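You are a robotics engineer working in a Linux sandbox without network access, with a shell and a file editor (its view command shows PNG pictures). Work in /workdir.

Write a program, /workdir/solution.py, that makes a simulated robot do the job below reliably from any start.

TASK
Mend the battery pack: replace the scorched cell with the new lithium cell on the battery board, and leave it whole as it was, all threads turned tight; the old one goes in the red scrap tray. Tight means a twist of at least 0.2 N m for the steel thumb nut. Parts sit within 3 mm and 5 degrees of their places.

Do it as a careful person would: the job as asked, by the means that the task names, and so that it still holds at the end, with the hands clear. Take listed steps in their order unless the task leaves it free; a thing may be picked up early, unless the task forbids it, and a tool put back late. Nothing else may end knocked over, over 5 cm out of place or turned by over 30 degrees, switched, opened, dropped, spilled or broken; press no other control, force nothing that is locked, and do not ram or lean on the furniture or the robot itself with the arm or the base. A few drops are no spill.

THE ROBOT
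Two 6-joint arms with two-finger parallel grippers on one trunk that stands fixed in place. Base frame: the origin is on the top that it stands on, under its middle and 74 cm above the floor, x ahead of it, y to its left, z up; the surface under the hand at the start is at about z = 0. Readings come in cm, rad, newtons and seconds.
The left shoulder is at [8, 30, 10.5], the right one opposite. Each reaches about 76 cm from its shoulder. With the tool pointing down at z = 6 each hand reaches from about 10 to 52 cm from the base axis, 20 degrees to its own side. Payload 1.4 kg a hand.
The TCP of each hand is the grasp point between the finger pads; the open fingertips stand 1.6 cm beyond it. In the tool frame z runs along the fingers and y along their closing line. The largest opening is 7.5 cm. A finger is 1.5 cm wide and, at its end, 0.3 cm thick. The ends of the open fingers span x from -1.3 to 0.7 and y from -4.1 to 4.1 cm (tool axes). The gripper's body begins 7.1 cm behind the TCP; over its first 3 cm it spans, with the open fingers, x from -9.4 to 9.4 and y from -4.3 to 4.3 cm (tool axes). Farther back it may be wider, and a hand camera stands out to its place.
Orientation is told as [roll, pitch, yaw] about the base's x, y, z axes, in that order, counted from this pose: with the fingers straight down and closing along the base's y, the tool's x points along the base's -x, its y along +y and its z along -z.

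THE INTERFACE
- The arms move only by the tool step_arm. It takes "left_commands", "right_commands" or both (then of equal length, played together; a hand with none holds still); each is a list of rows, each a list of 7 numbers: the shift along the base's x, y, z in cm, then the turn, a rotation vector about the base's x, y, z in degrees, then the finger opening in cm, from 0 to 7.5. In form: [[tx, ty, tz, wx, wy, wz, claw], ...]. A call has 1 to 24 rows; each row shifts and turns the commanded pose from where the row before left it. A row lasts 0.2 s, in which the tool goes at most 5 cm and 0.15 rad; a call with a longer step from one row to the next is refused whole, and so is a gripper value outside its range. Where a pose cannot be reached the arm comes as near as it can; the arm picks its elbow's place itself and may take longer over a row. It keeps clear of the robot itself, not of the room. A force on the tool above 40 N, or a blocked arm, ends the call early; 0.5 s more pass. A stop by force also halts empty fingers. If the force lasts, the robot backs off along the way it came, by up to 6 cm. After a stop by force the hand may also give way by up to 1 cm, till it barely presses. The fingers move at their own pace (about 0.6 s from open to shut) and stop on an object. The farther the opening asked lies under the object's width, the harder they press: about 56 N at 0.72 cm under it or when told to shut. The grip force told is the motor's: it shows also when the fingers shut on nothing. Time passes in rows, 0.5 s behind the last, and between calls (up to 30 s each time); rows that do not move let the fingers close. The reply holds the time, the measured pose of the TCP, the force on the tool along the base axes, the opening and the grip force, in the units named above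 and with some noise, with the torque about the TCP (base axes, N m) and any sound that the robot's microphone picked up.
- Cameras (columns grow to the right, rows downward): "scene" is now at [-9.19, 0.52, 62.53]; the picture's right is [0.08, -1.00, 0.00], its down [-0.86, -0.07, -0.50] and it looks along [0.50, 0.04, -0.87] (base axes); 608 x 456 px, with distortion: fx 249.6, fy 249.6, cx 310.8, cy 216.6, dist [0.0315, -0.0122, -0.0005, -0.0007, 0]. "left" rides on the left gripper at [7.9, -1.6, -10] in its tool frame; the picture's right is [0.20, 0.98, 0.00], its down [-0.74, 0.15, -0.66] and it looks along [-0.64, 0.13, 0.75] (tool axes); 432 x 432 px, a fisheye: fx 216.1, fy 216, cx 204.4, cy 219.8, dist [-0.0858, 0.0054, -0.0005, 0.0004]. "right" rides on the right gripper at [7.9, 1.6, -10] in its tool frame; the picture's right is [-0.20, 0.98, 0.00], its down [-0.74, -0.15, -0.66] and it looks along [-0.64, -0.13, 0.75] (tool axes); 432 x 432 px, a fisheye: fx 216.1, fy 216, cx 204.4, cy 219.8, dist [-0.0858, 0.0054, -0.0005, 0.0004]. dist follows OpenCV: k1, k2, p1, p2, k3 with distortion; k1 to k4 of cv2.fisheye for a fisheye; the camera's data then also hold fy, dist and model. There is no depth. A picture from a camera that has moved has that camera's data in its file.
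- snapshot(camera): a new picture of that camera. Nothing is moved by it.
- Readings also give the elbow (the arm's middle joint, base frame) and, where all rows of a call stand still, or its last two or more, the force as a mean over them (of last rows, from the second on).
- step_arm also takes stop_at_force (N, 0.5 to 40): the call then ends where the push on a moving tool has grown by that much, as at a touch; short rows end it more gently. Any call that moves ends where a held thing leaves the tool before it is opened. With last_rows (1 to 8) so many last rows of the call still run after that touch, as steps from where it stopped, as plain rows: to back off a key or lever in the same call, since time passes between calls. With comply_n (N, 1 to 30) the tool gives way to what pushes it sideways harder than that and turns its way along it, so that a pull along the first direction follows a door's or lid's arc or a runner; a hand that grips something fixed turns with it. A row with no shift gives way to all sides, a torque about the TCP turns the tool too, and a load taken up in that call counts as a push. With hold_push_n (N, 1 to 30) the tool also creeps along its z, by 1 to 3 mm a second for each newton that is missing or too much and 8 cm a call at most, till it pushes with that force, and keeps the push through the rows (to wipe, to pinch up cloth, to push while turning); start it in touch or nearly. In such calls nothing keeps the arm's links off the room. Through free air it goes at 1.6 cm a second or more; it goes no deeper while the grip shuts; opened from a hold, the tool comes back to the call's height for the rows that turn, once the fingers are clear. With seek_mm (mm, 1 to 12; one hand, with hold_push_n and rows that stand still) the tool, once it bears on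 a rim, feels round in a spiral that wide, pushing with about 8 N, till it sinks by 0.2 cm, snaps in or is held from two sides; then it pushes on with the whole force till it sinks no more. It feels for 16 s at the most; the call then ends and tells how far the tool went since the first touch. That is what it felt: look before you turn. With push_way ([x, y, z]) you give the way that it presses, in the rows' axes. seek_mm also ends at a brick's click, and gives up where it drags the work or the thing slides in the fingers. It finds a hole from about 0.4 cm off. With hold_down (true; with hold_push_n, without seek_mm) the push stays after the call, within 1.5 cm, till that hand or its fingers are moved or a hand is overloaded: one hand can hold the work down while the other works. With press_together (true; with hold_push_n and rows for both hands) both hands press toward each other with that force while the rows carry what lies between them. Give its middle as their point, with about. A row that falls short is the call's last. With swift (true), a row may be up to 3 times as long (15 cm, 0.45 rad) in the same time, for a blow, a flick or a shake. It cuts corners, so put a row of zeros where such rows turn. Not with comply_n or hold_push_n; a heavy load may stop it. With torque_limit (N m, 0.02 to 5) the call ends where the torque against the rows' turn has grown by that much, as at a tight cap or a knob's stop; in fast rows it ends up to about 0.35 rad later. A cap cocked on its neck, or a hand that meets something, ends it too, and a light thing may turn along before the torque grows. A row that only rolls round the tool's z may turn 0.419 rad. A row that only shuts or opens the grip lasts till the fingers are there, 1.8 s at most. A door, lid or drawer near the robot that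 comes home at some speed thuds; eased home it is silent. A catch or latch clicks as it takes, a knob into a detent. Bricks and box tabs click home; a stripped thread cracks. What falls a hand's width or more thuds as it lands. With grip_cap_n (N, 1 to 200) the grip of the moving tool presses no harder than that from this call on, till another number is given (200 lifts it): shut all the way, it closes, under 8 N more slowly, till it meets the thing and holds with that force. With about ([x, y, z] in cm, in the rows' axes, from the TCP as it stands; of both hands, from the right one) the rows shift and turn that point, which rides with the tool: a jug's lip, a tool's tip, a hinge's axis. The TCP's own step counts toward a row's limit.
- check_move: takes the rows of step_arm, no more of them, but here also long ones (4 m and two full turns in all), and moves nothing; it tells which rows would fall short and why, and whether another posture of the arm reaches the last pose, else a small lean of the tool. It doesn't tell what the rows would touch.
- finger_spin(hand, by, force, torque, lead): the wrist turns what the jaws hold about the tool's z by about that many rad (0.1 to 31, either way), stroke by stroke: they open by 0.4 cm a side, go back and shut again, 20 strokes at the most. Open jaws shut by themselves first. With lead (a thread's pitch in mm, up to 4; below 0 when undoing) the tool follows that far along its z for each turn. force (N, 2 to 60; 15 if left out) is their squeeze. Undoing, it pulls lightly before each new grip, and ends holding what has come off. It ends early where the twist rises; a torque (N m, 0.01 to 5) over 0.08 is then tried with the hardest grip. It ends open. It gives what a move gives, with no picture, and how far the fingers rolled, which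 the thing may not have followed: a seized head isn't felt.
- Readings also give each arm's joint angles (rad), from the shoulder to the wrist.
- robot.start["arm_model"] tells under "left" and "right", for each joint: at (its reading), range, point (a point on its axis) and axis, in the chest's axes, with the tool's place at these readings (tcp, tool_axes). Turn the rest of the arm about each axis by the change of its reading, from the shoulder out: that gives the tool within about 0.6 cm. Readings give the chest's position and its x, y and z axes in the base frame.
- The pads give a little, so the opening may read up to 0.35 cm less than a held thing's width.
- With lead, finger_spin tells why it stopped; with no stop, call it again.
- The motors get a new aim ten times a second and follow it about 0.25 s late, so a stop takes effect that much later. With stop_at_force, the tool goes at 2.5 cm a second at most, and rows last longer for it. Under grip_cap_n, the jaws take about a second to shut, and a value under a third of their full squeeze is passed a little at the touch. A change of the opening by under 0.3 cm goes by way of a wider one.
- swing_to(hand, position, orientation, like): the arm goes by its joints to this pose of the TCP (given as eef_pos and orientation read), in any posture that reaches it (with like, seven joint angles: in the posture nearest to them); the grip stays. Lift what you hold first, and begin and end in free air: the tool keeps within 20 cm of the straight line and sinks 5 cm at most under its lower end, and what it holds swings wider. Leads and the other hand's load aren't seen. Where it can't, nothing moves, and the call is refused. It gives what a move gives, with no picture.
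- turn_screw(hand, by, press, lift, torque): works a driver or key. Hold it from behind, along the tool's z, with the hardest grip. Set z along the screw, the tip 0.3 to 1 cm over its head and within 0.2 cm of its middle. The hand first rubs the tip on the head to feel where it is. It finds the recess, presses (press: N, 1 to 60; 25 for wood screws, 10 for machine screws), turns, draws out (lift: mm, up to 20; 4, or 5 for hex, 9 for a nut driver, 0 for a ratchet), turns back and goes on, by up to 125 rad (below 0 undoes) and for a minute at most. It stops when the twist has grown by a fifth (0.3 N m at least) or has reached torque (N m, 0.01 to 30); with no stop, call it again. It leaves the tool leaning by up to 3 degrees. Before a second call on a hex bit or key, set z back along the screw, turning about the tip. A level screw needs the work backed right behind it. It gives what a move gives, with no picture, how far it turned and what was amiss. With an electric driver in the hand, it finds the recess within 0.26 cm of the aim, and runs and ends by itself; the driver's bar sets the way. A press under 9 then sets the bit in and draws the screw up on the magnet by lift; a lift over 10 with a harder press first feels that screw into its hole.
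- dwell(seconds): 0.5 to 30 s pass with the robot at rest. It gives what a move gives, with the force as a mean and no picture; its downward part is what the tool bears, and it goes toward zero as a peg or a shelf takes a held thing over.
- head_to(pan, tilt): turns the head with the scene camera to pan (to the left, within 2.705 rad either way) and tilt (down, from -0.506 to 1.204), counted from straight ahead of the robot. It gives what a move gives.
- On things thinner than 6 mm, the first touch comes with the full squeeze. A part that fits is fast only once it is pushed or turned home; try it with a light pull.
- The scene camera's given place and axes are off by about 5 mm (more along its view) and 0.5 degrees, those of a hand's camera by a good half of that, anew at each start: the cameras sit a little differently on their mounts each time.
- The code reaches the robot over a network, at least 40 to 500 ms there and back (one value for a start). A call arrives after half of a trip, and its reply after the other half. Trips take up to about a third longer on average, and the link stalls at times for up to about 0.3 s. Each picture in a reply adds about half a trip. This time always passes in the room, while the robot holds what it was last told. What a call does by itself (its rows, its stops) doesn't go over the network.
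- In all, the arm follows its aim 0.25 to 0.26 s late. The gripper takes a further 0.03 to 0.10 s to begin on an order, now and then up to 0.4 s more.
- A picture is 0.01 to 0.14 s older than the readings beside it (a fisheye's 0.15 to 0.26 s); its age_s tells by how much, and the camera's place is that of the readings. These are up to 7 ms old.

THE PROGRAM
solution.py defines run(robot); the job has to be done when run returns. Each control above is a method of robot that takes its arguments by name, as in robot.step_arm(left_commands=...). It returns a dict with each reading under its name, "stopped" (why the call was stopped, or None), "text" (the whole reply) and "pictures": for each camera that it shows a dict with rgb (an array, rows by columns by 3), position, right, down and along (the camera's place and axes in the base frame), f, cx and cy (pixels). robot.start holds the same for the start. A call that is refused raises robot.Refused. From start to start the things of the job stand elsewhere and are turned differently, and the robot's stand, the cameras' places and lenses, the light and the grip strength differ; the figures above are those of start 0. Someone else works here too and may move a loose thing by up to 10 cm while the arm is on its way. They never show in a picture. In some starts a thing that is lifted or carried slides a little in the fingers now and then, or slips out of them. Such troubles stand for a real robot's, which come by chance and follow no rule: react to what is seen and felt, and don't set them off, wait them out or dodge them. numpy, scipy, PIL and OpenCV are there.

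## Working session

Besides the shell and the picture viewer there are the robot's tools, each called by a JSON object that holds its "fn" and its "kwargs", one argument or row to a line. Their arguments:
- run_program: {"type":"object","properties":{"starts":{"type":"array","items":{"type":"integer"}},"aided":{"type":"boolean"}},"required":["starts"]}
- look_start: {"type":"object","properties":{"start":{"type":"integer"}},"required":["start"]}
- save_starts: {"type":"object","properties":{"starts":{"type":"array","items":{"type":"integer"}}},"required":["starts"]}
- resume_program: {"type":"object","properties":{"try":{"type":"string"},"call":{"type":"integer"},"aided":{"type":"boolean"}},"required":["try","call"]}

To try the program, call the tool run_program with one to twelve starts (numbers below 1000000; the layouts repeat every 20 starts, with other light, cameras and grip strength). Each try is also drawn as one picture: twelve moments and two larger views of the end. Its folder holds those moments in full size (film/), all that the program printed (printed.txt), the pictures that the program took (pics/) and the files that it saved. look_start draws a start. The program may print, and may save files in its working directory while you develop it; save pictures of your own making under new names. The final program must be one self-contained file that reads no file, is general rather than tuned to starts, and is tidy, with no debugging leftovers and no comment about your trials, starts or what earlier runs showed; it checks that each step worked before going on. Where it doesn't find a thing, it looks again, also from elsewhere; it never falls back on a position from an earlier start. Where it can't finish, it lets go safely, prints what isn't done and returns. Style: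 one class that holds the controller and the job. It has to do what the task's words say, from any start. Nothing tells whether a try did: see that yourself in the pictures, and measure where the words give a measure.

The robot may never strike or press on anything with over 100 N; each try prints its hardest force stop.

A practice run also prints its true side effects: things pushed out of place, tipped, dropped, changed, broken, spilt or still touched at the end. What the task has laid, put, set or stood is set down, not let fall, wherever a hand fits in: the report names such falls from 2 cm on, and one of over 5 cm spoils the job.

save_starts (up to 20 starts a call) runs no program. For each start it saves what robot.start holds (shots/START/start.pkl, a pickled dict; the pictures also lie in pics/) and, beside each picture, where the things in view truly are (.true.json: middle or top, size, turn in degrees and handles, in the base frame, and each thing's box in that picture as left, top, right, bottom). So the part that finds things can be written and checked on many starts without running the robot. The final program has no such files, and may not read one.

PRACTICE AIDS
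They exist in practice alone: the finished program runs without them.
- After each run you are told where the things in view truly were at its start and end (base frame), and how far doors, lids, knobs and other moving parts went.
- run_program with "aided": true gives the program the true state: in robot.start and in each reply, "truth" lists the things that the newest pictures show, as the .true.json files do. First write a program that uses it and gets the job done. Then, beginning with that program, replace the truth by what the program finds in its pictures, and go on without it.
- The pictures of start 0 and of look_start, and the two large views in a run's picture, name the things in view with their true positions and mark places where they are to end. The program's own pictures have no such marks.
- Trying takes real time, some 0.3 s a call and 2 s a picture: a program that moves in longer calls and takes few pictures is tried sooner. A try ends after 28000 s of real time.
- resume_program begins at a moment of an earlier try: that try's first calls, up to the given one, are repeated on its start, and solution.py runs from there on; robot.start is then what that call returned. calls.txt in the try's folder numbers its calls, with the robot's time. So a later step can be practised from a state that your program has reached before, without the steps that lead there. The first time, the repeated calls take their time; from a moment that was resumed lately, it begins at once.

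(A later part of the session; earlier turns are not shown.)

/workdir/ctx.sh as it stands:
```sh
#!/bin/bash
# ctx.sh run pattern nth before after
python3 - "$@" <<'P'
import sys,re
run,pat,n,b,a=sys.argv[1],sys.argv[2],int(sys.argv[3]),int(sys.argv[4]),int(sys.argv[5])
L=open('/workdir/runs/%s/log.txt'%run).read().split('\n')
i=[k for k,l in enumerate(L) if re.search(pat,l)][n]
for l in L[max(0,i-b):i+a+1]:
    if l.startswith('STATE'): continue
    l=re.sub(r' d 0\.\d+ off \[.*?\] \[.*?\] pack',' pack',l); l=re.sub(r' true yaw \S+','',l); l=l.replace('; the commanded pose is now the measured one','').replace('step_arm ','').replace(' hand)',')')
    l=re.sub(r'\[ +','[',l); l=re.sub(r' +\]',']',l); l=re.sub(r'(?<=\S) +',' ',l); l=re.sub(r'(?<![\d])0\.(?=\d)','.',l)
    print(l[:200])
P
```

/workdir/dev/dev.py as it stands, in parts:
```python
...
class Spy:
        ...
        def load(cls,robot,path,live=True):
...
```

```bash
cd /workdir; ./ctx.sh 029_start106 'STEP insert_newcell' 0 0 400 | grep -v check_move | cut -c1-190 | head -130
```

```text
STEP insert_newcell # 289 t 577.3
PICK new cell right lean .40 yaw 30 [-4.28 -17.41 4.25] tilt [-0. -0.] yaw .0
 look 73 r 443 .81 220/309 pack [-.31 .18] 4.0 TCP [-5.09 -17.7 14.25] tilt [-19.7 -10.9] yaw 29.7 w 4.24 # 294 t 584.1
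   find 74 still_there new cell True [(79, .88), (79, .88)] [-4.19 -17.33 4.25] tilt [-0. 0.] yaw -.0 
 look 75 r 391 .77 198/295 pack [-.3 .15] 3.8 TCP [-4.83 -17.66 10.06] tilt [-18.7 -10.8] yaw 30.2 w 4.24 # 296 t 586.4
   find 76 still_there new cell True [(86, .96), (87, .97)] [-4.19 -17.33 4.25] tilt [-0. -0.] yaw -2.6 
   trim [-.04 -.04 -.05] -> [-.04 -.04 -.05 0.] in 0
 look 77 r 336 .76 199/281 pack [-.33 .21] 3.8 TCP [-4.85 -17.67 6.98] tilt [-19. -10.9] yaw 30.0 w 1.76 # 299 t 590.7
 look 78 r 399 .77 213/307 pack [-.31 .19] 3.9 TCP [-5.06 -17.86 10.36] tilt [-19.5 -11.2] yaw 30.1 w 1.71 # 302 t 595.1
   hold 79 new cell True [(47, .87), (46, .84), (40, .74), (35, .56)] d [0. 0. 0.] [0. 0. 0.] [-4.37 -17.45 7.64] tilt [-.6 -.3] yaw 30.1 
   #304 {} | stopped in row 10 (right): the held thing left the tool | | w .01 g .0 F [.2, .7, .3] M [.02, -.02, .01] t 598.9
TROUBLE insert_newcell RuntimeError('the new cell slipped out of the fingers') # 305 t 600.4
STEP insert_newcell # 310 t 607.5
 look 81 l 377 .77 207/316 pack [-.44 .17] 4.0 TCP [-.62 -1.26 14.47] tilt [-13.4 14.9] yaw -46.4 w 7.5 # 313 t 612.8
 look 82 r 332 .75 217/315 pack [-.38 .15] 4.4 TCP [-.3 -1.44 14.16] tilt [-14.5 -13.4] yaw 44.6 w 7.53 # 317 t 620.9
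   find 84 examine new cell False [(5, .1), (5, .1)]
   find 86 spot new cell True [(63, .7), (20, .22)] [2.42 -16.07 1.9] tilt [56.9 6.9] FLIP yaw -168.0 
 look 87 r 358 .77 210/289 pack [-.4 .18] 4.1 TCP [2.26 -15.98 14.35] tilt [-16.6 -9.7] yaw 30.2 w 7.53 # 322 t 629.7
 look 88 r 222 .94 59/63 pack [-.48 .14] 4.6 TCP [2.44 -16.26 14.42] tilt [-12.5 14.7] yaw -45.4 w 7.53 # 325 t 634.5
   find 90 examine new cell True [(66, .82), (63, .7), (71, .79), (60, .67), (65, .76), (55, .61)] [2.49 -16.03 1.9] tilt [56.8 7.1] yaw -1.9 
SOUGHT new cell [2.49 -16.03 1.9] tilt [56.8 7.1] yaw -1.9 in 27
PICK new cell right lean .40 yaw 7 [2.49 -16.03 1.9] tilt [56.8 7.1] yaw -1.9
 look 91 r 321 .79 148/226 pack [-.44 .18] 4.3 TCP [3.37 -15.9 14.14] tilt [-22. -2.8] yaw 7.5 w 4.21 # 328 t 639.6
   find 92 still_there new cell True [(76, .84), (78, .87)] [2.47 -16.08 1.9] tilt [56.8 7.2] FLIP yaw -2.5 
 look 93 r 234 .78 112/163 pack [-.48 .15] 4.8 TCP [3.22 -16.07 5.83] tilt [-21.8 -2.8] yaw 7.6 w 4.21 # 330 t 642.0
   find 94 still_there new cell True [(58, .64), (58, .64)] [2.51 -16.08 1.9] tilt [56.9 7.1] FLIP yaw -4.4 
   trim [.1 .02 -.07] -> [.06 .01 -.11 0.] in 1
 look 95 r 196 .81 95/121 pack [-.4 .17] 4.4 TCP [3.52 -15.96 2.95] tilt [-22.1 -2.6] yaw 7.3 w 1.73 # 334 t 647.6
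 look 96 r 223 .77 107/162 pack [-.48 .21] 4.7 TCP [3.54 -15.92 6.38] tilt [-22.1 -2.8] yaw 7.4 w 1.73 # 337 t 652.0
   hold 97 new cell True [(40, .78), (42, .81), (41, .8), (19, .29)] d [0. 0. 0.] [0. 0. 0.] [2.6 -16.01 5.33] tilt [57. 6.1] yaw 53.2 
SET new cell [12. -1.5 1.9] tilt [29.8 49.] FLIP yaw 64.9
 look 98 r 124 .7 81/133 pack [-.48 .27] 4.0 TCP [13.11 -1.06 5.34] tilt [-12.2 -19.6] yaw 59.2 w 1.73 # 340 t 657.2
   hold 99 new cell True [(30, .58), (30, .58), (26, .48), (17, .26)] d [0. 0. 0.] [0. 0. 0.] [12.61 -1.84 4.27] tilt [30.4 48.6] yaw 43.8 
 look 100 l 142 .99 32/32 nopack pack [-.48 .27] 4.0 TCP [11.8 -1.69 14.15] tilt [-25.7 15.2] yaw -30.5 w 7.5 # 347 t 672.5
 look 101 r 138 .85 71/95 pack [-.23 .23] 4.3 TCP [11.93 -1.38 13.84] tilt [-20.6 -21.4] yaw 45.6 w 7.51 # 351 t 680.7
   find 103 examine new cell True [(6, .07), (10, .11), (63, .72), (72, .8), (62, .7), (72, .8)] [12.83 -2.33 1.9] tilt [29.4 49.2] yaw 82.7 
SOUGHT new cell [12.83 -2.33 1.9] tilt [29.4 49.2] yaw 82.7 in 17
PICK new cell right lean .40 yaw 59 [12.83 -2.33 1.9] tilt [29.4 49.2] yaw 82.7
 look 104 r 181 .64 98/199 pack [-.34 .02] 4.5 TCP [13.47 -1.62 14.38] tilt [-11.7 -19.7] yaw 59.5 w 4.27 # 355 t 686.2
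   find 105 still_there new cell True [(81, .9), (80, .89)] [12.78 -2.61 1.9] tilt [29.1 49.4] yaw 50.7 
 look 106 r 131 .7 98/155 pack [-.43 .08] 4.0 TCP [12.98 -1.81 5.5] tilt [-10.2 -19.] yaw 59.8 w 4.27 # 357 t 689.0
   find 107 still_there new cell True [(60, .67), (64, .71)] [12.81 -2.48 1.9] tilt [29.3 49.2] FLIP yaw -156.4 
   trim [.03 -.24 -.26] -> [-.11 -.01 -.19 0.] in 3
 look 108 r 100 .75 76/109 pack [-.43 .13] 4.0 TCP [13.41 -1.62 3.12] tilt [-11.2 -19.1] yaw 59.3 w 1.75 # 363 t 696.9
 look 109 r 134 .75 94/137 pack [-.54 .22] 3.9 TCP [13.38 -1.82 5.64] tilt [-10.5 -18.7] yaw 59.2 w 1.68 # 366 t 701.5
   hold 110 new cell True [(25, .49), (25, .47), (22, .4), (17, .25)] d [0. 0. 0.] [0. 0. 0.] [12.84 -2.67 4.44] tilt [28.9 49.5] FLIP yaw -151.2 
SET new cell [12. -1.5 1.9] tilt [28.2 49.9] yaw 78.0
 look 111 r 126 .78 105/135 pack [-.51 .39] 3.5 TCP [12.83 -1.12 4.55] tilt [-10.4 -18.6] yaw 59.6 w 1.68 # 370 t 706.4
   hold 112 new cell True [(39, .76), (40, .78), (40, .77), (20, .3)] d [0. 0. 0.] [0. 0. 0.] [12.3 -1.98 3.35] tilt [28.5 49.7] FLIP yaw -145.8 
 look 113 l 139 .99 29/29 nopack pack [-.51 .39] 3.5 TCP [11.84 -1.9 14.1] tilt [-26.2 15.1] yaw -30.2 w 7.5 # 377 t 720.8
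 look 114 r 142 .86 75/98 pack [-.27 .31] 4.2 TCP [11.77 -1.64 14.33] tilt [-21.4 -21.2] yaw 45.1 w 7.46 # 381 t 728.9
   find 116 examine new cell True [(55, .62), (73, .81), (57, .65), (72, .8), (52, .59), (68, .76)] [12.2 -1.59 1.9] tilt [28.1 49.9] yaw 88.5 
SOUGHT new cell [12.2 -1.59 1.9] tilt [28.1 49.9] yaw 88.5 in 16
PICK new cell right lean .40 yaw 61 [12.2 -1.59 1.9] tilt [28.1 49.9] yaw 88.5
 look 117 r 186 .63 107/213 pack [-.28 .02] 4.4 TCP [12.71 -.92 14.29] tilt [-11. -19.4] yaw 60.1 w 4.17 # 384 t 733.6
   find 118 still_there new cell True [(74, .82), (75, .83)] [12.22 -1.93 1.9] tilt [28. 50.] yaw 127.5 
 look 119 r 137 .65 108/177 pack [-.35 .07] 3.7 TCP [12.38 -1.04 5.49] tilt [-9.6 -19.] yaw 61.0 w 4.17 # 386 t 736.6
   find 120 still_there new cell True [(58, .64), (58, .64)] [12.26 -1.98 1.9] tilt [28.4 49.8] yaw 175.8 
   trim [.04 -.17 -.22] -> [.04 -.03 -.04 0.] in 2
 look 121 r 122 .82 104/123 pack [-.37 .17] 2.5 TCP [12.79 -1.38 3.01] tilt [-11.1 -18.4] yaw 59.3 w 1.72 # 391 t 743.8
 look 122 r 131 .68 102/163 pack [-.54 .14] 3.8 TCP [12.49 -1.08 5.91] tilt [-10.5 -18.8] yaw 60.4 w 1.68 # 394 t 748.4
   hold 123 new cell True [(25, .49), (28, .54), (24, .46), (13, .19)] d [0. 0. 0.] [0. 0. 0.] [12.01 -1.82 4.8] tilt [27.9 50.1] yaw 141.6 
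SET new cell [12. -1.5 1.9] tilt [28.2 49.9] yaw 62.7
 look 124 r 118 .72 95/141 pack [-.66 .21] 3.6 TCP [12.41 -.9 4.99] tilt [-10.9 -18.3] yaw 59.6 w 1.68 # 397 t 752.5
   hold 125 new cell True [(29, .57), (35, .67), (34, .65), (18, .28)] d [0. 0. 0.] [0. 0. 0.] [11.91 -1.64 3.89] tilt [28.6 49.6] FLIP yaw -131.6 
 look 126 l 142 .99 32/32 nopack pack [-.66 .21] 3.6 TCP [11.78 -1.6 14.07] tilt [-25.8 15.] yaw -30.4 w 7.5 # 404 t 767.8
 look 127 r 142 .83 75/104 pack [-.24 .21] 4.3 TCP [12.17 -1.45 14.58] tilt [-22. -21.8] yaw 45.2 w 7.49 # 408 t 776.0
   find 129 examine new cell True [(56, .64), (75, .83), (56, .64), (77, .86), (56, .64), (73, .81)] [11.91 -1.73 1.9] tilt [29. 49.4] yaw 35.2 
SOUGHT new cell [11.91 -1.73 1.9] tilt [29. 49.4] yaw 35.2 in 17
PICK new cell right lean .40 yaw 60 [11.91 -1.73 1.9] tilt [29. 49.4] yaw 35.2
 look 130 r 188 .63 108/219 pack [-.3 .02] 4.4 TCP [12.42 -1.24 14.45] tilt [-11.5 -19.3] yaw 59.3 w 4.19 # 411 t 780.5
   find 131 still_there new cell True [(81, .9), (81, .9)] [11.9 -2. 1.9] tilt [28.7 49.6] FLIP yaw 36.3 
 look 132 r 144 .71 115/171 pack [-.47 .03] 3.9 TCP [12.15 -1.21 5.83] tilt [-10.1 -18.8] yaw 59.8 w 4.19 # 413 t 783.2
   find 133 still_there new cell True [(59, .66), (61, .68)] [11.91 -1.92 1.9] tilt [29.2 49.3] FLIP yaw 43.6 
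   trim [.29 -.02 .11] -> [-.21 -.04 -0. 0.] in 4
 look 134 r 116 .79 92/121 pack [-.58 .08] 3.7 TCP [12.46 -1.1 2.97] tilt [-11.7 -18.9] yaw 59.5 w 1.68 # 420 t 792.7
   #422 {} | stopped in row 3 (right): the held thing left the tool | | w .0 g 42.8 F [-.3, -.3, .3] M [.0, -.02, .03] t 798.0
TROUBLE insert_newcell RuntimeError('the new cell slipped out of the fingers') # 423 t 799.4
STEP insert_newcell # 428 t 807.9
 look 136 l 377 .77 207/317 pack [-.44 .17] 4.0 TCP [-.24 -1.16 14.98] tilt [-14.6 14.1] yaw -44.4 w 7.5 # 431 t 813.2
 look 137 r 323 .74 206/314 pack [-.38 .13] 4.5 TCP [.02 -.96 14.29] tilt [-14. -14.] yaw 45.0 w 7.44 # 435 t 821.5
   find 139 examine new cell False [(7, .14), (7, .13)]
   find 141 spot new cell True [(67, .74)] [11.88 -2.09 1.9] tilt [32. 47.5] yaw 141.7 
 look 142 r 143 .87 76/98 pack [-.21 .15] 4.3 TCP [11.82 -1.93 14.35] tilt [-21.3 -21.4] yaw 45.5 w 7.44 # 440 t 831.9
 look 143 l 196 .99 45/46 nopack pack [-.21 .15] 4.3 TCP [12.03 -2.01 14.] tilt [-21. 20.8] yaw -44.6 w 7.5 # 444 t 840.2
   find 145 examine new cell True [(77, .86), (60, .68), (76, .84), (58, .66), (73, .81), (60, .68)] [12.06 -1.95 1.9] tilt [28.7 49.6] yaw 100.4 
SOUGHT new cell [12.06 -1.95 1.9] tilt [28.7 49.6] yaw 100.4 in 32
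PICK new cell right lean .40 yaw 60 [12.06 -1.95 1.9] tilt [28.7 49.6] yaw 100.4
 look 146 r 193 .65 114/216 pack [-.28 -.03] 4.5 TCP [12.31 -.8 13.96] tilt [-11.1 -19.5] yaw 60.1 w 4.21 # 448 t 849.5
   find 147 still_there new cell True [(75, .83), (76, .84)] [12.04 -2.18 1.9] tilt [28.7 49.6] FLIP yaw 58.6 
 look 148 r 141 .69 110/169 pack [-.41 -.02] 4.0 TCP [12.32 -1.46 5.56] tilt [-10.5 -18.8] yaw 60.3 w 4.21 # 450 t 852.3
   find 149 still_there new cell True [(59, .66), (58, .64)] [12.07 -2.13 1.9] tilt [29.5 49.1] FLIP yaw 53.4 
   trim [.16 .02 .16] -> [-0. .01 .02 0.] in 2
 look 150 r 115 .78 92/123 pack [-.49 .05] 3.9 TCP [12.53 -1.34 2.95] tilt [-11.4 -19.1] yaw 59.1 w 1.72 # 455 t 859.1
 look 151 r 150 .73 114/168 pack [-.61 .07] 3.8 TCP [12.18 -1.43 6.18] tilt [-10.9 -18.5] yaw 59.0 w 1.72 # 458 t 863.7
   hold 152 new cell True [(25, .49), (29, .57), (28, .51), (9, .14)] d [0. 0. 0.] [0. 0. 0.] [11.72 -2.22 5.15] tilt [29.1 49.4] FLIP yaw -136.3 
SET new cell [12. -1.5 1.9] tilt [28.2 49.9] FLIP yaw 39.9
 look 153 r 124 .79 101/133 pack [-.69 .1] 3.7 TCP [12.5 -.99 4.73] tilt [-11.8 -18.7] yaw 59.2 w 1.72 # 461 t 867.4
   hold 154 new cell True [(29, .57), (39, .76), (39, .76), (21, .34)] d [-.02 .05 .02] [.2 .3 .5] [12.04 -1.73 3.67] tilt [29.4 49.2] FLIP yaw -69.0 
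 look 155 l 138 .99 29/29 nopack pack [-.69 .1] 3.7 TCP [11.99 -1.49 14.25] tilt [-26. 14.8] yaw -30.2 w 7.5 # 468 t 882.6
 look 156 r 140 .88 73/93 pack [-.24 .13] 4.3 TCP [11.98 -1.42 14.3] tilt [-21.3 -21.6] yaw 45.2 w 7.51 # 472 t 890.7
   find 158 examine new cell True [(60, .68), (72, .8), (62, .7), (74, .82), (56, .64), (75, .83)] [11.97 -1.98 1.9] tilt [27.8 50.1] yaw 65.2 
SOUGHT new cell [11.97 -1.98 1.9] tilt [27.8 50.1] yaw 65.2 in 16
PICK new cell right lean .40 yaw 61 [11.97 -1.98 1.9] tilt [27.8 50.1] yaw 65.2
 look 159 r 191 .64 112/221 pack [-.3 -.02] 4.4 TCP [12.34 -1.12 14.39] tilt [-11. -19.5] yaw 61.2 w 4.21 # 475 t 895.2
   find 160 still_there new cell True [(76, .84), (78, .87)] [11.94 -2.22 1.9] tilt [27.8 50.1] yaw 90.0 
 look 161 r 146 .71 111/171 pack [-.46 -.05] 4.0 TCP [12.31 -1.17 6.12] tilt [-10.2 -19.4] yaw 61.5 w 4.21 # 477 t 898.0
   find 162 still_there new cell True [(66, .73), (66, .73)] [11.96 -2.13 1.9] tilt [27.9 50.1] yaw 140.8 
   trim [.16 .15 .09] -> [-.07 -.04 -.08 0.] in 4
 look 163 r 126 .82 101/128 pack [-.58 0.] 3.8 TCP [12.49 -1.31 3.04] tilt [-10.6 -19.6] yaw 61.1 w 1.72 # 484 t 907.4
 look 164 r 135 .73 95/145 pack [-.72 -.01] 3.7 TCP [12.66 -.99 6.45] tilt [-11.4 -19.8] yaw 61.1 w 1.7 # 487 t 911.7
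   hold 165 new cell True [(26, .51), (27, .53), (21, .4), (11, .17)] d [0. 0. 0.] [0. 0. 0.] [12.17 -1.78 5.3] tilt [28.4 49.8] yaw 17.4 
SET new cell [12. -1.5 1.9] tilt [29.3 49.2] yaw 54.9
 look 166 r 116 .71 91/136 pack [-.78 .02] 3.7 TCP [12.35 -1.04 4.7] tilt [-11. -19.2] yaw 59.8 w 1.7 # 490 t 915.6
   hold 167 new cell True [(36, .71), (35, .69), (31, .56), (16, .25)] d [0. 0. 0.] [0. 0. 0.] [11.83 -1.83 3.57] tilt [29.5 49.1] FLIP yaw -81.8 
 look 168 l 140 .99 30/30 nopack pack [-.78 .02] 3.7 TCP [11.92 -1.54 14.06] tilt [-25.7 14.9] yaw -30.2 w 7.5 # 497 t 930.8
 look 169 r 137 .84 72/96 pack [-.4 .05] 4.2 TCP [12.17 -1.46 14.47] tilt [-22. -21.7] yaw 45.1 w 7.5 # 502 t 940.0
   find 171 examine new cell True [(59, .67), (75, .83), (60, .68), (75, .83), (63, .72), (71, .79)] [12.08 -1.97 1.9] tilt [29.2 49.3] yaw 42.5 
SOUGHT new cell [12.08 -1.97 1.9] tilt [29.2 49.3] yaw 42.5 in 18
PICK new cell right lean .40 yaw 59 [12.08 -1.97 1.9] tilt [29.2 49.3] yaw 42.5
 look 172 r 187 .64 105/212 pack [-.31 -.07] 4.5 TCP [12.6 -1.07 14.56] tilt [-11.5 -19.3] yaw 59.3 w 4.19 # 505 t 944.4
   find 173 still_there new cell True [(79, .88), (80, .89)] [12.13 -2.12 1.9] tilt [28.8 49.5] yaw 28.4 
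 look 174 r 133 .67 95/160 pack [-.55 -.09] 4.0 TCP [12.51 -1.16 6.56] tilt [-11.5 -19.6] yaw 60.1 w 4.19 # 507 t 947.2
   find 175 still_there new cell True [(65, .72), (64, .71)] [12.08 -1.92 1.9] tilt [29.2 49.3] yaw 18.7 
   trim [.2 .01 -.07] -> [.02 .01 -.15 0.] in 1
 look 176 r 116 .81 92/118 pack [-.68 -.01] 3.7 TCP [12.54 -1.27 3.13] tilt [-12.1 -19.2] yaw 59.3 w 1.73 # 511 t 953.1
 look 177 r 144 .73 106/159 pack [-.69 -.01] 3.8 TCP [12.27 -1.36 5.97] tilt [-11.6 -18.7] yaw 59.4 w 1.69 # 514 t 957.4
   hold 178 new cell True [(30, .58), (28, .54), (28, .54), (14, .22)] d [0. 0. 0.] [0. 0. 0.] [11.83 -2.08 4.76] tilt [29.9 48.9] FLIP yaw -130.0 
SET new cell [12. -1.5 1.9] tilt [29.3 49.2] FLIP yaw -31.0
 look 179 r 131 .78 105/142 pack [-.8 .03] 3.7 TCP [12.28 -1.21 5.2] tilt [-12.1 -18.8] yaw 59.3 w 1.69 # 517 t 961.4Exception ignored on flushing sys.stdout:
BrokenPipeError: [Errno 32] Broken pipe
```

```bash
cd /workdir; ./ctx.sh 029_start111 'STEP insert_newcell' 0 0 900 > /tmp/a.txt; grep -v check_move /tmp/a.txt | cut -c1-190 | head -60; echo ...; grep -E '^(PICK|SET|SOUGHT|TROUBLE)|#[0-9]+ \{' /tmp/a.txt | cut -c1-130 | sed -n 1,32p; grep -c check_move /tmp/a.txt; grep check_move /tmp/a.txt | sort | uniq -c | sort -rn | head -5
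```

```text
STEP insert_newcell # 284 t 488.3
PICK new cell right lean .40 yaw -30 [-4.04 -19.71 4.25] tilt [0. 0.] yaw -.0
 look 74 r 242 .87 87/115 pack [.16 .17] -1.6 TCP [-4.22 -18.86 14.4] tilt [-20.9 10.6] yaw -30.0 w 4.22 # 291 t 493.7
   find 75 still_there new cell True [(80, .89), (80, .89)] [-4.04 -19.69 4.25] tilt [0. -0.] yaw 1.5 
 look 76 r 214 .9 83/99 pack [.16 .16] -1.5 TCP [-4.72 -19.31 10.38] tilt [-19.8 10.9] yaw -29.8 w 4.22 # 293 t 495.5
   find 77 still_there new cell True [(74, .82), (73, .81)] [-4.03 -19.69 4.25] tilt [0. -0.] yaw 1.5 
   trim [.1 -.1 .18] -> [.09 .02 .19 0.] in 1
 look 78 r 163 .84 62/76 pack [.15 .14] -1.5 TCP [-4.83 -19.37 6.71] tilt [-19. 11.5] yaw -30.6 w 1.79 # 297 t 499.9
 look 79 r 215 .9 84/100 pack [.14 .15] -1.4 TCP [-5.37 -19.32 9.75] tilt [-17.8 11.3] yaw -30.5 w 1.71 # 300 t 503.7
   hold 80 new cell True [(35, .67), (44, .86), (45, .88), (22, .36)] d [-.01 -.06 0.] [-.1 -1.1 .1] [-4.64 -19.72 7.27] tilt [.5 .5] yaw -30.5 
 look 81 r 264 .74 169/262 pack [.15 .16] -1.7 TCP [.23 -1.92 18.25] tilt [-.2 -20.8] yaw 89.6 w 1.7 # 304 t 509.7
   hold 82 new cell True [(29, .58), (37, .73), (42, .74), (21, .34)] d [.11 -.08 .85] [1. -8.1 -.2] [.26 -.9 14.93] tilt [-1.1 -7.7] yaw 89.5 
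 look 83 r 263 .77 173/251 pack [.15 .17] -1.7 TCP [.33 -1.61 16.49] tilt [.6 -13.8] yaw 90.2 w 1.7 # 306 t 512.0
   hold 84 new cell True [(37, .66), (38, .67), (36, .63), (27, .37)] d [0. 0. 0.] [0. 0. 0.] [.31 -1.03 13.07] tilt [-.3 -.3] yaw 90.1 
 look 85 r 258 .75 168/252 pack [.17 .18] -1.7 TCP [.35 -1.58 16.46] tilt [.7 -13.8] yaw 90.2 w 1.7 # 307 t 512.0
   hold 86 new cell True [(39, .7), (37, .66), (38, .68), (26, .36)] d [0. 0. 0.] [0. 0. 0.] [.33 -1. 13.04] tilt [-.2 -.3] yaw 90.0 
 look 87 r 232 .8 158/216 pack [.16 .14] -1.7 TCP [.29 -.18 10.51] tilt [.6 -16.1] yaw 90.2 w 1.71 # 309 t 515.8
   hold 88 new cell False [(1, .04), (2, .09), (1, .03), (4, .1)] d [0. 0. 0.] [0. 0. 0.] [.28 .54 7.12] tilt [-.4 -2.7] yaw 90.1 
 look 89 r 231 .79 157/218 pack [.11 .11] -1.7 TCP [1. -.68 10.8] tilt [-1.3 -15.9] yaw 90.5 w 1.71 # 312 t 519.7
   hold 90 new cell False [(1, .03), (1, .03), (2, .04), (5, .08)] d [0. 0. 0.] [0. 0. 0.] [1.1 .03 7.41] tilt [-2.4 -2.5] yaw 90.4 
 look 91 r 227 .79 157/218 pack [.09 .12] -1.8 TCP [1.32 -1.31 10.74] tilt [-2.5 -14.4] yaw 89.8 w 1.71 # 315 t 523.4
   hold 92 new cell False [(1, .03), (8, .23), (7, .15), (10, .17)] d [0. 0. 0.] [0. 0. 0.] [1.49 -.69 7.34] tilt [-3.4 -.9] yaw 89.7 
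 look 93 r 220 .76 151/221 pack [.08 .15] -1.8 TCP [1.3 -1.32 10.69] tilt [-2.1 -14.1] yaw 90.1 w 1.71 # 318 t 527.0
   hold 94 new cell False [(2, .05), (6, .18), (6, .12), (10, .17)] d [0. 0. 0.] [0. 0. 0.] [1.44 -.72 7.28] tilt [-3.1 -.6] yaw 90.0 
 look 95 r 223 .77 154/220 pack [.1 .16] -1.8 TCP [1.32 -1.31 10.7] tilt [-2. -14.1] yaw 89.9 w 1.71 # 321 t 530.6
   hold 96 new cell False [(4, .1), (2, .05), (7, .16), (9, .16)] d [0. 0. 0.] [0. 0. 0.] [1.46 -.71 7.29] tilt [-2.9 -.6] yaw 89.8 
TROUBLE insert_newcell RuntimeError('the new cell cannot be lined up with its place') # 323 t 534.3
   #325 {} | None | right hand out of reach, approached as far as the arm can: row 2 (row 2: joint 4 at its end (1 is at the shoulder); short by 1.0 cm and .052 rad) | w 1.71 g 32.7 F [-1.6,
STEP insert_newcell # 329 t 544.1
SET new cell [-9. 4.5 4.25] tilt [0. 0.] yaw 59.9
 look 98 r 270 .71 203/297 pack [.21 -.09] -2.0 TCP [-8.95 3.47 9.6] tilt [-5.9 -11.6] yaw 59.4 w 1.7 # 332 t 550.6
   hold 99 new cell True [(17, .3), (20, .37), (31, .49), (34, .47)] d [0. 0. 0.] [0. 0. 0.] [-8.71 3.95 6.18] tilt [.2 .5] yaw 59.2 
 look 100 r 283 .73 215/305 pack [.23 -.14] -2.0 TCP [-9.01 3.75 10.99] tilt [-6.2 -12.5] yaw 59.3 w 3.83 # 336 t 556.1
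   find 101 still_there new cell False [(39, .43), (37, .41)]
 look 102 r 323 .76 228/322 pack [.26 .13] -1.9 TCP [-8.77 4.82 14.51] tilt [-9.6 -17.6] yaw 59.8 w 7.5 # 340 t 559.1
 look 103 r 451 .85 256/335 pack [.1 .12] -2.2 TCP [-8.94 4.27 14.14] tilt [-19.4 5.6] yaw -15.1 w 7.5 # 343 t 562.8
   find 105 examine new cell True [(34, .38), (19, .21), (78, .87), (68, .76), (79, .88), (68, .76)] [-7.65 6.39 1.9] tilt [30.4 48.6] yaw 57.6 
SOUGHT new cell [-7.65 6.39 1.9] tilt [30.4 48.6] yaw 57.6 in 7
PICK new cell right lean .40 yaw 58 [-7.65 6.39 1.9] tilt [30.4 48.6] yaw 57.6
 look 106 r 323 .79 228/311 pack [.25 .11] -1.8 TCP [-7.17 7.49 14.12] tilt [-11.2 -19.3] yaw 58.2 w 4.2 # 346 t 567.6
   find 107 still_there new cell True [(76, .84), (74, .82)] [-7.69 6.32 1.9] tilt [30.5 48.5] yaw 41.7 
 look 108 r 198 .61 165/272 pack [.29 .21] -1.0 TCP [-7.35 7.02 6.09] tilt [-11. -18.] yaw 58.2 w 4.2 # 348 t 569.4
   find 109 still_there new cell True [(72, .8), (72, .8)] [-7.69 6.57 1.9] tilt [30.2 48.7] yaw 30.0 
   trim [.26 .32 -.12] -> [0. -.14 -.17 0.] in 4
 look 110 r 188 .73 154/212 pack [.1 .24] -1.6 TCP [-6.91 7.56 2.79] tilt [-12.2 -19.9] yaw 57.9 w 1.72 # 355 t 576.8
 look 111 r 197 .6 157/274 pack [.23 .4] -2.0 TCP [-6.93 7.67 5.83] tilt [-11.7 -19.4] yaw 57.5 w 1.72 # 358 t 580.1
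   hold 112 new cell True [(18, .35), (31, .58), (31, .58), (16, .25)] d [.07 -0. .15] [0. .5 0.] [-7.62 6.6 4.79] tilt [30.8 48.3] FLIP yaw -136.3 
SET new cell [6. -31.5 1.9] tilt [49.6 -28.7] yaw 79.5
 look 113 r 62 .91 0/0 nopack pack [.23 .4] -2.0 TCP [7.3 -31.73 4.85] tilt [-21.1 11.1] yaw -30.2 w 1.7 # 362 t 588.1
   hold 114 new cell True [(36, .71), (37, .7), (31, .56), (19, .32)] d [0. 0. 0.] [0. 0. 0.] [6.23 -31.09 3.79] tilt [49.5 -28.8] yaw 54.1 
 look 115 r 90 .81 0/0 nopack pack [.23 .4] -2.0 TCP [6.23 -31.34 14.37] tilt [-18. 9.3] yaw -29.8 w 7.49 # 369 t 596.9
 look 116 r 354 .77 160/253 pack [.1 .13] -2.0 TCP [6.18 -31.33 14.55] tilt [-14. -14.6] yaw 44.6 w 7.49 # 372 t 600.6
   find 118 examine new cell True [(81, .9), (88, .98), (81, .9), (89, .99), (82, .91), (87, .97)] [5.86 -30.98 1.9] tilt [49.3 -29.3] yaw -63.1 
SOUGHT new cell [5.86 -30.98 1.9] tilt [49.3 -29.3] yaw -63.1 in 7
PICK new cell right lean .40 yaw -31 [5.86 -30.98 1.9] tilt [49.3 -29.3] yaw -63.1
 look 119 r 77 .86 0/0 nopack pack [.1 .13] -2.0 TCP [6.72 -31.71 14.19] tilt [-19.4 11.5] yaw -30.7 w 4.2 # 375 t 605.4
   find 120 still_there new cell True [(80, .89), (80, .89)] [5.8 -31.03 1.9] tilt [49.5 -28.9] yaw -77.1 
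 look 121 r 80 .94 0/0 nopack pack [.1 .13] -2.0 TCP [6.54 -31.51 6.24] tilt [-19.1 11.2] yaw -30.4 w 4.2 # 377 t 607.2
   find 122 still_there new cell True [(73, .81), (74, .82)] [5.83 -31.04 1.9] tilt [49.5 -28.8] yaw -88.7 
   trim [.02 -.18 -.21] -> [.02 .06 -.16 0.] in 2
...
PICK new cell right lean .40 yaw -30 [-4.04 -19.71 4.25] tilt [0. 0.] yaw -.0
TROUBLE insert_newcell RuntimeError('the new cell cannot be lined up with its place') # 323 t 534.3
   #325 {} | None | right hand out of reach, approached as far as the arm can: row 2 (row 2: joint 4 at its end (1 is at the shoul
SET new cell [-9. 4.5 4.25] tilt [0. 0.] yaw 59.9
SOUGHT new cell [-7.65 6.39 1.9] tilt [30.4 48.6] yaw 57.6 in 7
PICK new cell right lean .40 yaw 58 [-7.65 6.39 1.9] tilt [30.4 48.6] yaw 57.6
SET new cell [6. -31.5 1.9] tilt [49.6 -28.7] yaw 79.5
SOUGHT new cell [5.86 -30.98 1.9] tilt [49.3 -29.3] yaw -63.1 in 7
PICK new cell right lean .40 yaw -31 [5.86 -30.98 1.9] tilt [49.3 -29.3] yaw -63.1
SET new cell [6. -31.5 1.9] tilt [50. -28.] yaw -18.5
SOUGHT new cell [5.79 -31.42 1.9] tilt [49.5 -28.9] yaw -137.0 in 7
PICK new cell right lean .40 yaw -30 [5.79 -31.42 1.9] tilt [49.5 -28.9] yaw -137.0
SET new cell [6. -31.5 1.9] tilt [49.4 -29.] yaw -20.1
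SOUGHT new cell [5.83 -31.38 1.9] tilt [49.4 -28.9] yaw -46.0 in 7
PICK new cell right lean .40 yaw -30 [5.83 -31.38 1.9] tilt [49.4 -28.9] yaw -46.0
SET new cell [6. -31.5 1.9] tilt [49.1 -29.6] yaw -28.5
   #438 {} | stopped in row 4 (right): the held thing left the tool | | w .0 g 24.3 F [.1, .5, -.2] M [-.01, .01, -.03] t 680.8
TROUBLE insert_newcell RuntimeError('the new cell slipped out of the fingers') # 439 t 682.0
SOUGHT new cell [5.15 -31.32 1.9] tilt [49.6 -28.6] yaw -55.7 in 29
PICK new cell right lean .40 yaw -30 [5.15 -31.32 1.9] tilt [49.6 -28.6] yaw -55.7
SET new cell [6. -31.5 1.9] tilt [49.2 -29.3] yaw -59.6
SOUGHT new cell [5.6 -31.58 1.9] tilt [49.8 -28.3] yaw 57.7 in 7
PICK new cell right lean .40 yaw -30 [5.6 -31.58 1.9] tilt [49.8 -28.3] yaw 57.7
SET new cell [6. -31.5 1.9] tilt [49.2 -29.4] yaw -69.2
SOUGHT new cell [5.86 -31.47 1.9] tilt [49.8 -28.4] yaw -33.6 in 7
PICK new cell right lean .40 yaw -30 [5.86 -31.47 1.9] tilt [49.8 -28.4] yaw -33.6
SET new cell [6. -31.5 1.9] tilt [49.2 -29.3] yaw 68.7
SOUGHT new cell [5.93 -31.45 1.9] tilt [49.4 -29.1] yaw -.1 in 7
PICK new cell right lean .40 yaw -31 [5.93 -31.45 1.9] tilt [49.4 -29.1] yaw -.1
SET new cell [6. -31.5 1.9] tilt [49.4 -29.1] FLIP yaw -1.7
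SOUGHT new cell [5.85 -31.4 1.9] tilt [49.4 -29.] yaw -4.3 in 7
PICK new cell right lean .40 yaw -30 [5.85 -31.4 1.9] tilt [49.4 -29.] yaw -4.3
2
      1    check_move right hand would fall short: row 3, 4 (row 3: the arm would meet the robot's body; short by 3.4 cm and .0 rad
      1    check_move right hand would fall short: row 3, 4 (row 3: the arm would meet the robot's body; short by 2.8 cm and .0 rad
```

```bash
cd /workdir; ./ctx.sh 029_start106 'TROUBLE insert_newcell' 3 22 12 | cut -c1-190
```

```text
   find 278 still_there new cell True [(81, .9), (81, .9)] [12.21 -1.85 1.9] tilt [29. 49.4] yaw -36.9 
 look 279 r 130 .72 96/142 pack [-.26 .04] 4.2 TCP [13.02 -.69 6.19] tilt [-10.6 -19.8] yaw 59.9 w 4.16 # 734 t 1331.5
   find 280 still_there new cell True [(72, .8), (72, .8)] [12.3 -2.02 1.9] tilt [29.1 49.4] yaw -132.8 
   trim [-.14 -.05 -.24] -> [-.03 -.01 -.14 0.] in 1
 look 281 r 107 .77 83/113 pack [-.41 .06] 4.0 TCP [13.03 -1.06 3.] tilt [-11.1 -19.5] yaw 59.9 w 1.73 # 738 t 1337.4
 look 282 r 137 .7 104/160 pack [-.62 .05] 3.8 TCP [12.53 -1.43 6.01] tilt [-10.6 -18.4] yaw 59.5 w 1.7 # 741 t 1341.9
   hold 283 new cell True [(6, .12), (30, .59), (14, .23), (18, .27)] d [-.09 .1 -.1] [.4 .4 .9] [11.84 -2.4 5.07] tilt [29.9 48.8] FLIP yaw -121.2 
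SET new cell [12. -1.5 1.9] tilt [29.5 49.1] yaw 67.8
 look 284 r 129 .75 90/132 pack [-.73 .1] 3.7 TCP [12.69 -.81 5.29] tilt [-12. -19.7] yaw 59.3 w 1.7 # 744 t 1345.9
   hold 285 new cell True [(27, .53), (39, .78), (24, .45), (18, .26)] d [-.06 .01 -.03] [.1 1.3 .3] [12.04 -1.71 4.37] tilt [30.4 48.6] FLIP yaw -94.9 
 look 286 l 139 .99 29/29 nopack pack [-.73 .1] 3.7 TCP [11.99 -1.33 14.08] tilt [-25.8 15.] yaw -30.4 w 7.5 # 751 t 1360.7
 look 287 r 141 .88 74/94 pack [-.27 .09] 4.3 TCP [11.91 -1.45 13.99] tilt [-21. -21.6] yaw 45.3 w 7.51 # 755 t 1368.8
   find 289 examine new cell True [(65, .74), (69, .77), (65, .74), (69, .77), (63, .72), (75, .83)] [12.13 -1.49 1.9] tilt [28.5 49.7] yaw 139.6 
SOUGHT new cell [12.13 -1.49 1.9] tilt [28.5 49.7] yaw 139.6 in 16
PICK new cell left lean .40 yaw -97 [12.13 -1.49 1.9] tilt [28.5 49.7] yaw 139.6
 look 290 l 293 .7 138/251 pack [-.46 .14] 4.2 TCP [13.94 .45 14.54] tilt [-1.7 25.7] yaw -95.7 w 4.19 # 759 t 1379.3
   find 291 still_there new cell True [(72, .8), (70, .78)] [12.11 -1.49 1.9] tilt [28.2 49.9] yaw 167.8 
 look 292 l 250 .77 173/240 pack [-.69 .06] 4.9 TCP [12.94 1.14 5.9] tilt [4.3 21.6] yaw -95.7 w 4.19 # 761 t 1382.0
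   find 293 still_there new cell True [(57, .76), (56, .75)] [12. -1.5 1.9] tilt [29.7 49.] yaw -116.4 
   trim [.53 -.4 -.2] -> [.08 -.19 -.19 0.] in 4
 look 294 l 181 .72 146/215 pack [-.47 .19] 4.5 TCP [12.64 .63 2.97] tilt [4.6 22.1] yaw -98.6 w 1.73 # 768 t 1391.7
   #769 {} | stopped in row 8 (left): the held thing left the tool | | w .0 g 43.2 F [-.5, .9, -.1] M [.06, .0, -.03] t 1395.3
TROUBLE insert_newcell RuntimeError('the new cell slipped out of the fingers') # 770 t 1396.8
STEP insert_newcell # 775 t 1406.2
 look 296 l 376 .78 207/316 pack [-.44 .18] 4.0 TCP [-.6 -1.15 14.41] tilt [-13.9 14.1] yaw -45.5 w 7.52 # 778 t 1411.7
 look 297 r 339 .77 223/315 pack [-.37 .13] 4.4 TCP [-.57 -.8 14.59] tilt [-14.2 -14.7] yaw 44.8 w 7.51 # 782 t 1419.9
   find 299 examine new cell False [(6, .12), (7, .13)]
   find 301 spot new cell True [(58, .64), (23, .26)] [12.41 -1.1 1.9] tilt [9.6 56.5] yaw 149.6 
 look 302 l 137 .99 28/28 nopack pack [-.37 .13] 4.4 TCP [12.38 -1.19 13.86] tilt [-25.9 15.4] yaw -30.3 w 7.52 # 787 t 1430.4
 look 303 r 200 .67 122/216 pack [-.38 .17] 4.3 TCP [12.48 -1.14 13.76] tilt [-7.3 -29.4] yaw 75.1 w 7.51 # 791 t 1438.8
   find 305 examine new cell True [(65, .74), (78, .87), (65, .74), (78, .87), (73, .81), (77, .86)] [12.36 -1.08 1.9] tilt [9.1 56.6] FLIP yaw 158.9 
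SOUGHT new cell [12.36 -1.08 1.9] tilt [9.1 56.6] FLIP yaw 158.9 in 33
PICK new cell left lean .40 yaw -99 [12.36 -1.08 1.9] tilt [9.1 56.6] FLIP yaw 158.9
 look 306 l 299 .7 136/261 pack [-.51 .16] 4.2 TCP [12.72 .88 14.61] tilt [-.4 24.2] yaw -98.0 w 4.18 # 795 t 1449.6
```

```bash
cd /workdir; cat m.sh; cd runs/029_start111; python3 - <<'P'
import cv2,glob,numpy as np
fs=[glob.glob('d%03d_*'%k)[0] for k in (80,82,86,88,90,96)]
ims=[cv2.imread(f)[250:750,180:680] for f in fs]
cv2.imwrite('/workdir/v/m.png',np.vstack([np.hstack(ims[:3]),np.hstack(ims[3:])]))
import pickle
np.set_printoptions(suppress=True,precision=3,linewidth=200)
for m in pickle.load(open('moves.pkl','rb')):
    if 302<=m['n']<=316: print(m['n'],m['caller'],'q',m['q'],'aim',m['aims'][-1],'F',m['F'],'M',m['M'])
P
```

```text
#!/bin/bash
# m.sh run cols scale k1 k2 ... -> v/m.png
python3 - "$@" <<'P'
import sys,glob,cv2,numpy as np
run,cols,sc=sys.argv[1],int(sys.argv[2]),float(sys.argv[3])
ims=[]
for k in sys.argv[4:]:
    f=glob.glob('/workdir/runs/%s/d%03d_*.jpg'%(run,int(k)))[0]; im=cv2.imread(f)
    if im.shape[1]>900: im=im[120:620,350:850]
    im=cv2.resize(im,(int(864*sc),)*2,interpolation=cv2.INTER_AREA); cv2.putText(im,f.split('/')[-1][:-4],(3,14),0,0.5,(0,255,255),1); ims.append(im)
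while len(ims)%cols: ims.append(np.zeros_like(ims[0]))
cv2.imwrite('/workdir/v/m.png',np.vstack([np.hstack(ims[i:i+cols]) for i in range(0,len(ims),cols)]))
P
302 follow q [-0.054 -0.636  2.355  1.083  1.756  0.355] aim [-0.053 -0.634  2.353  1.082  1.762  0.358] F [ 0.  -0.7 -2.6] M [-0.02 -0.03 -0.02]
303 follow q [ 0.572 -0.119  1.697  1.34   1.258 -1.053] aim [ 0.582 -0.123  1.709  1.332  1.249 -1.059] F [-1.4 -1.  -2.7] M [-0.03 -0.02 -0.02]
305 follow q [ 0.648 -0.05   1.7    1.339  1.371 -1.001] aim [ 0.661 -0.051  1.744  1.303  1.386 -0.981] F [ 0.5 -0.3  0.5] M [-0.04  0.04  0.07]
308 follow q [ 0.668 -0.054  1.94   1.072  1.346 -0.972] aim [ 0.664 -0.06   1.984  1.073  1.376 -0.974] F [1.1 2.1 0.9] M [0.06 0.06 0.03]
310 follow q [ 0.652 -0.063  1.908  1.107  1.355 -0.999] aim [ 0.643 -0.087  1.92   1.147  1.398 -1.002] F [ 0.4  2.6 -2.3] M [ 0.11 -0.01  0.01]
311 follow q [ 0.648 -0.062  1.938  1.072  1.363 -0.998] aim [ 0.642 -0.062  1.987  1.117  1.408 -0.981] F [1.1 3.6 0.5] M [0.08 0.   0.02]
313 follow q [ 0.648 -0.062  1.903  1.112  1.393 -0.999] aim [ 0.646 -0.061  1.921  1.171  1.413 -0.978] F [ 0.   0.6 -2.3] M [ 0.13 -0.08  0.03]
314 follow q [ 0.642 -0.063  1.94   1.075  1.388 -0.998] aim [ 0.639 -0.057  1.991  1.143  1.378 -0.975] F [2.5 1.4 2.2] M [ 0.05 -0.12  0.06]
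316 follow q [ 0.645 -0.057  1.904  1.114  1.385 -1.001] aim [ 0.651 -0.056  1.924  1.192  1.366 -0.983] F [ 1.2 -0.1 -1.6] M [ 0.1  -0.15  0.03]
```

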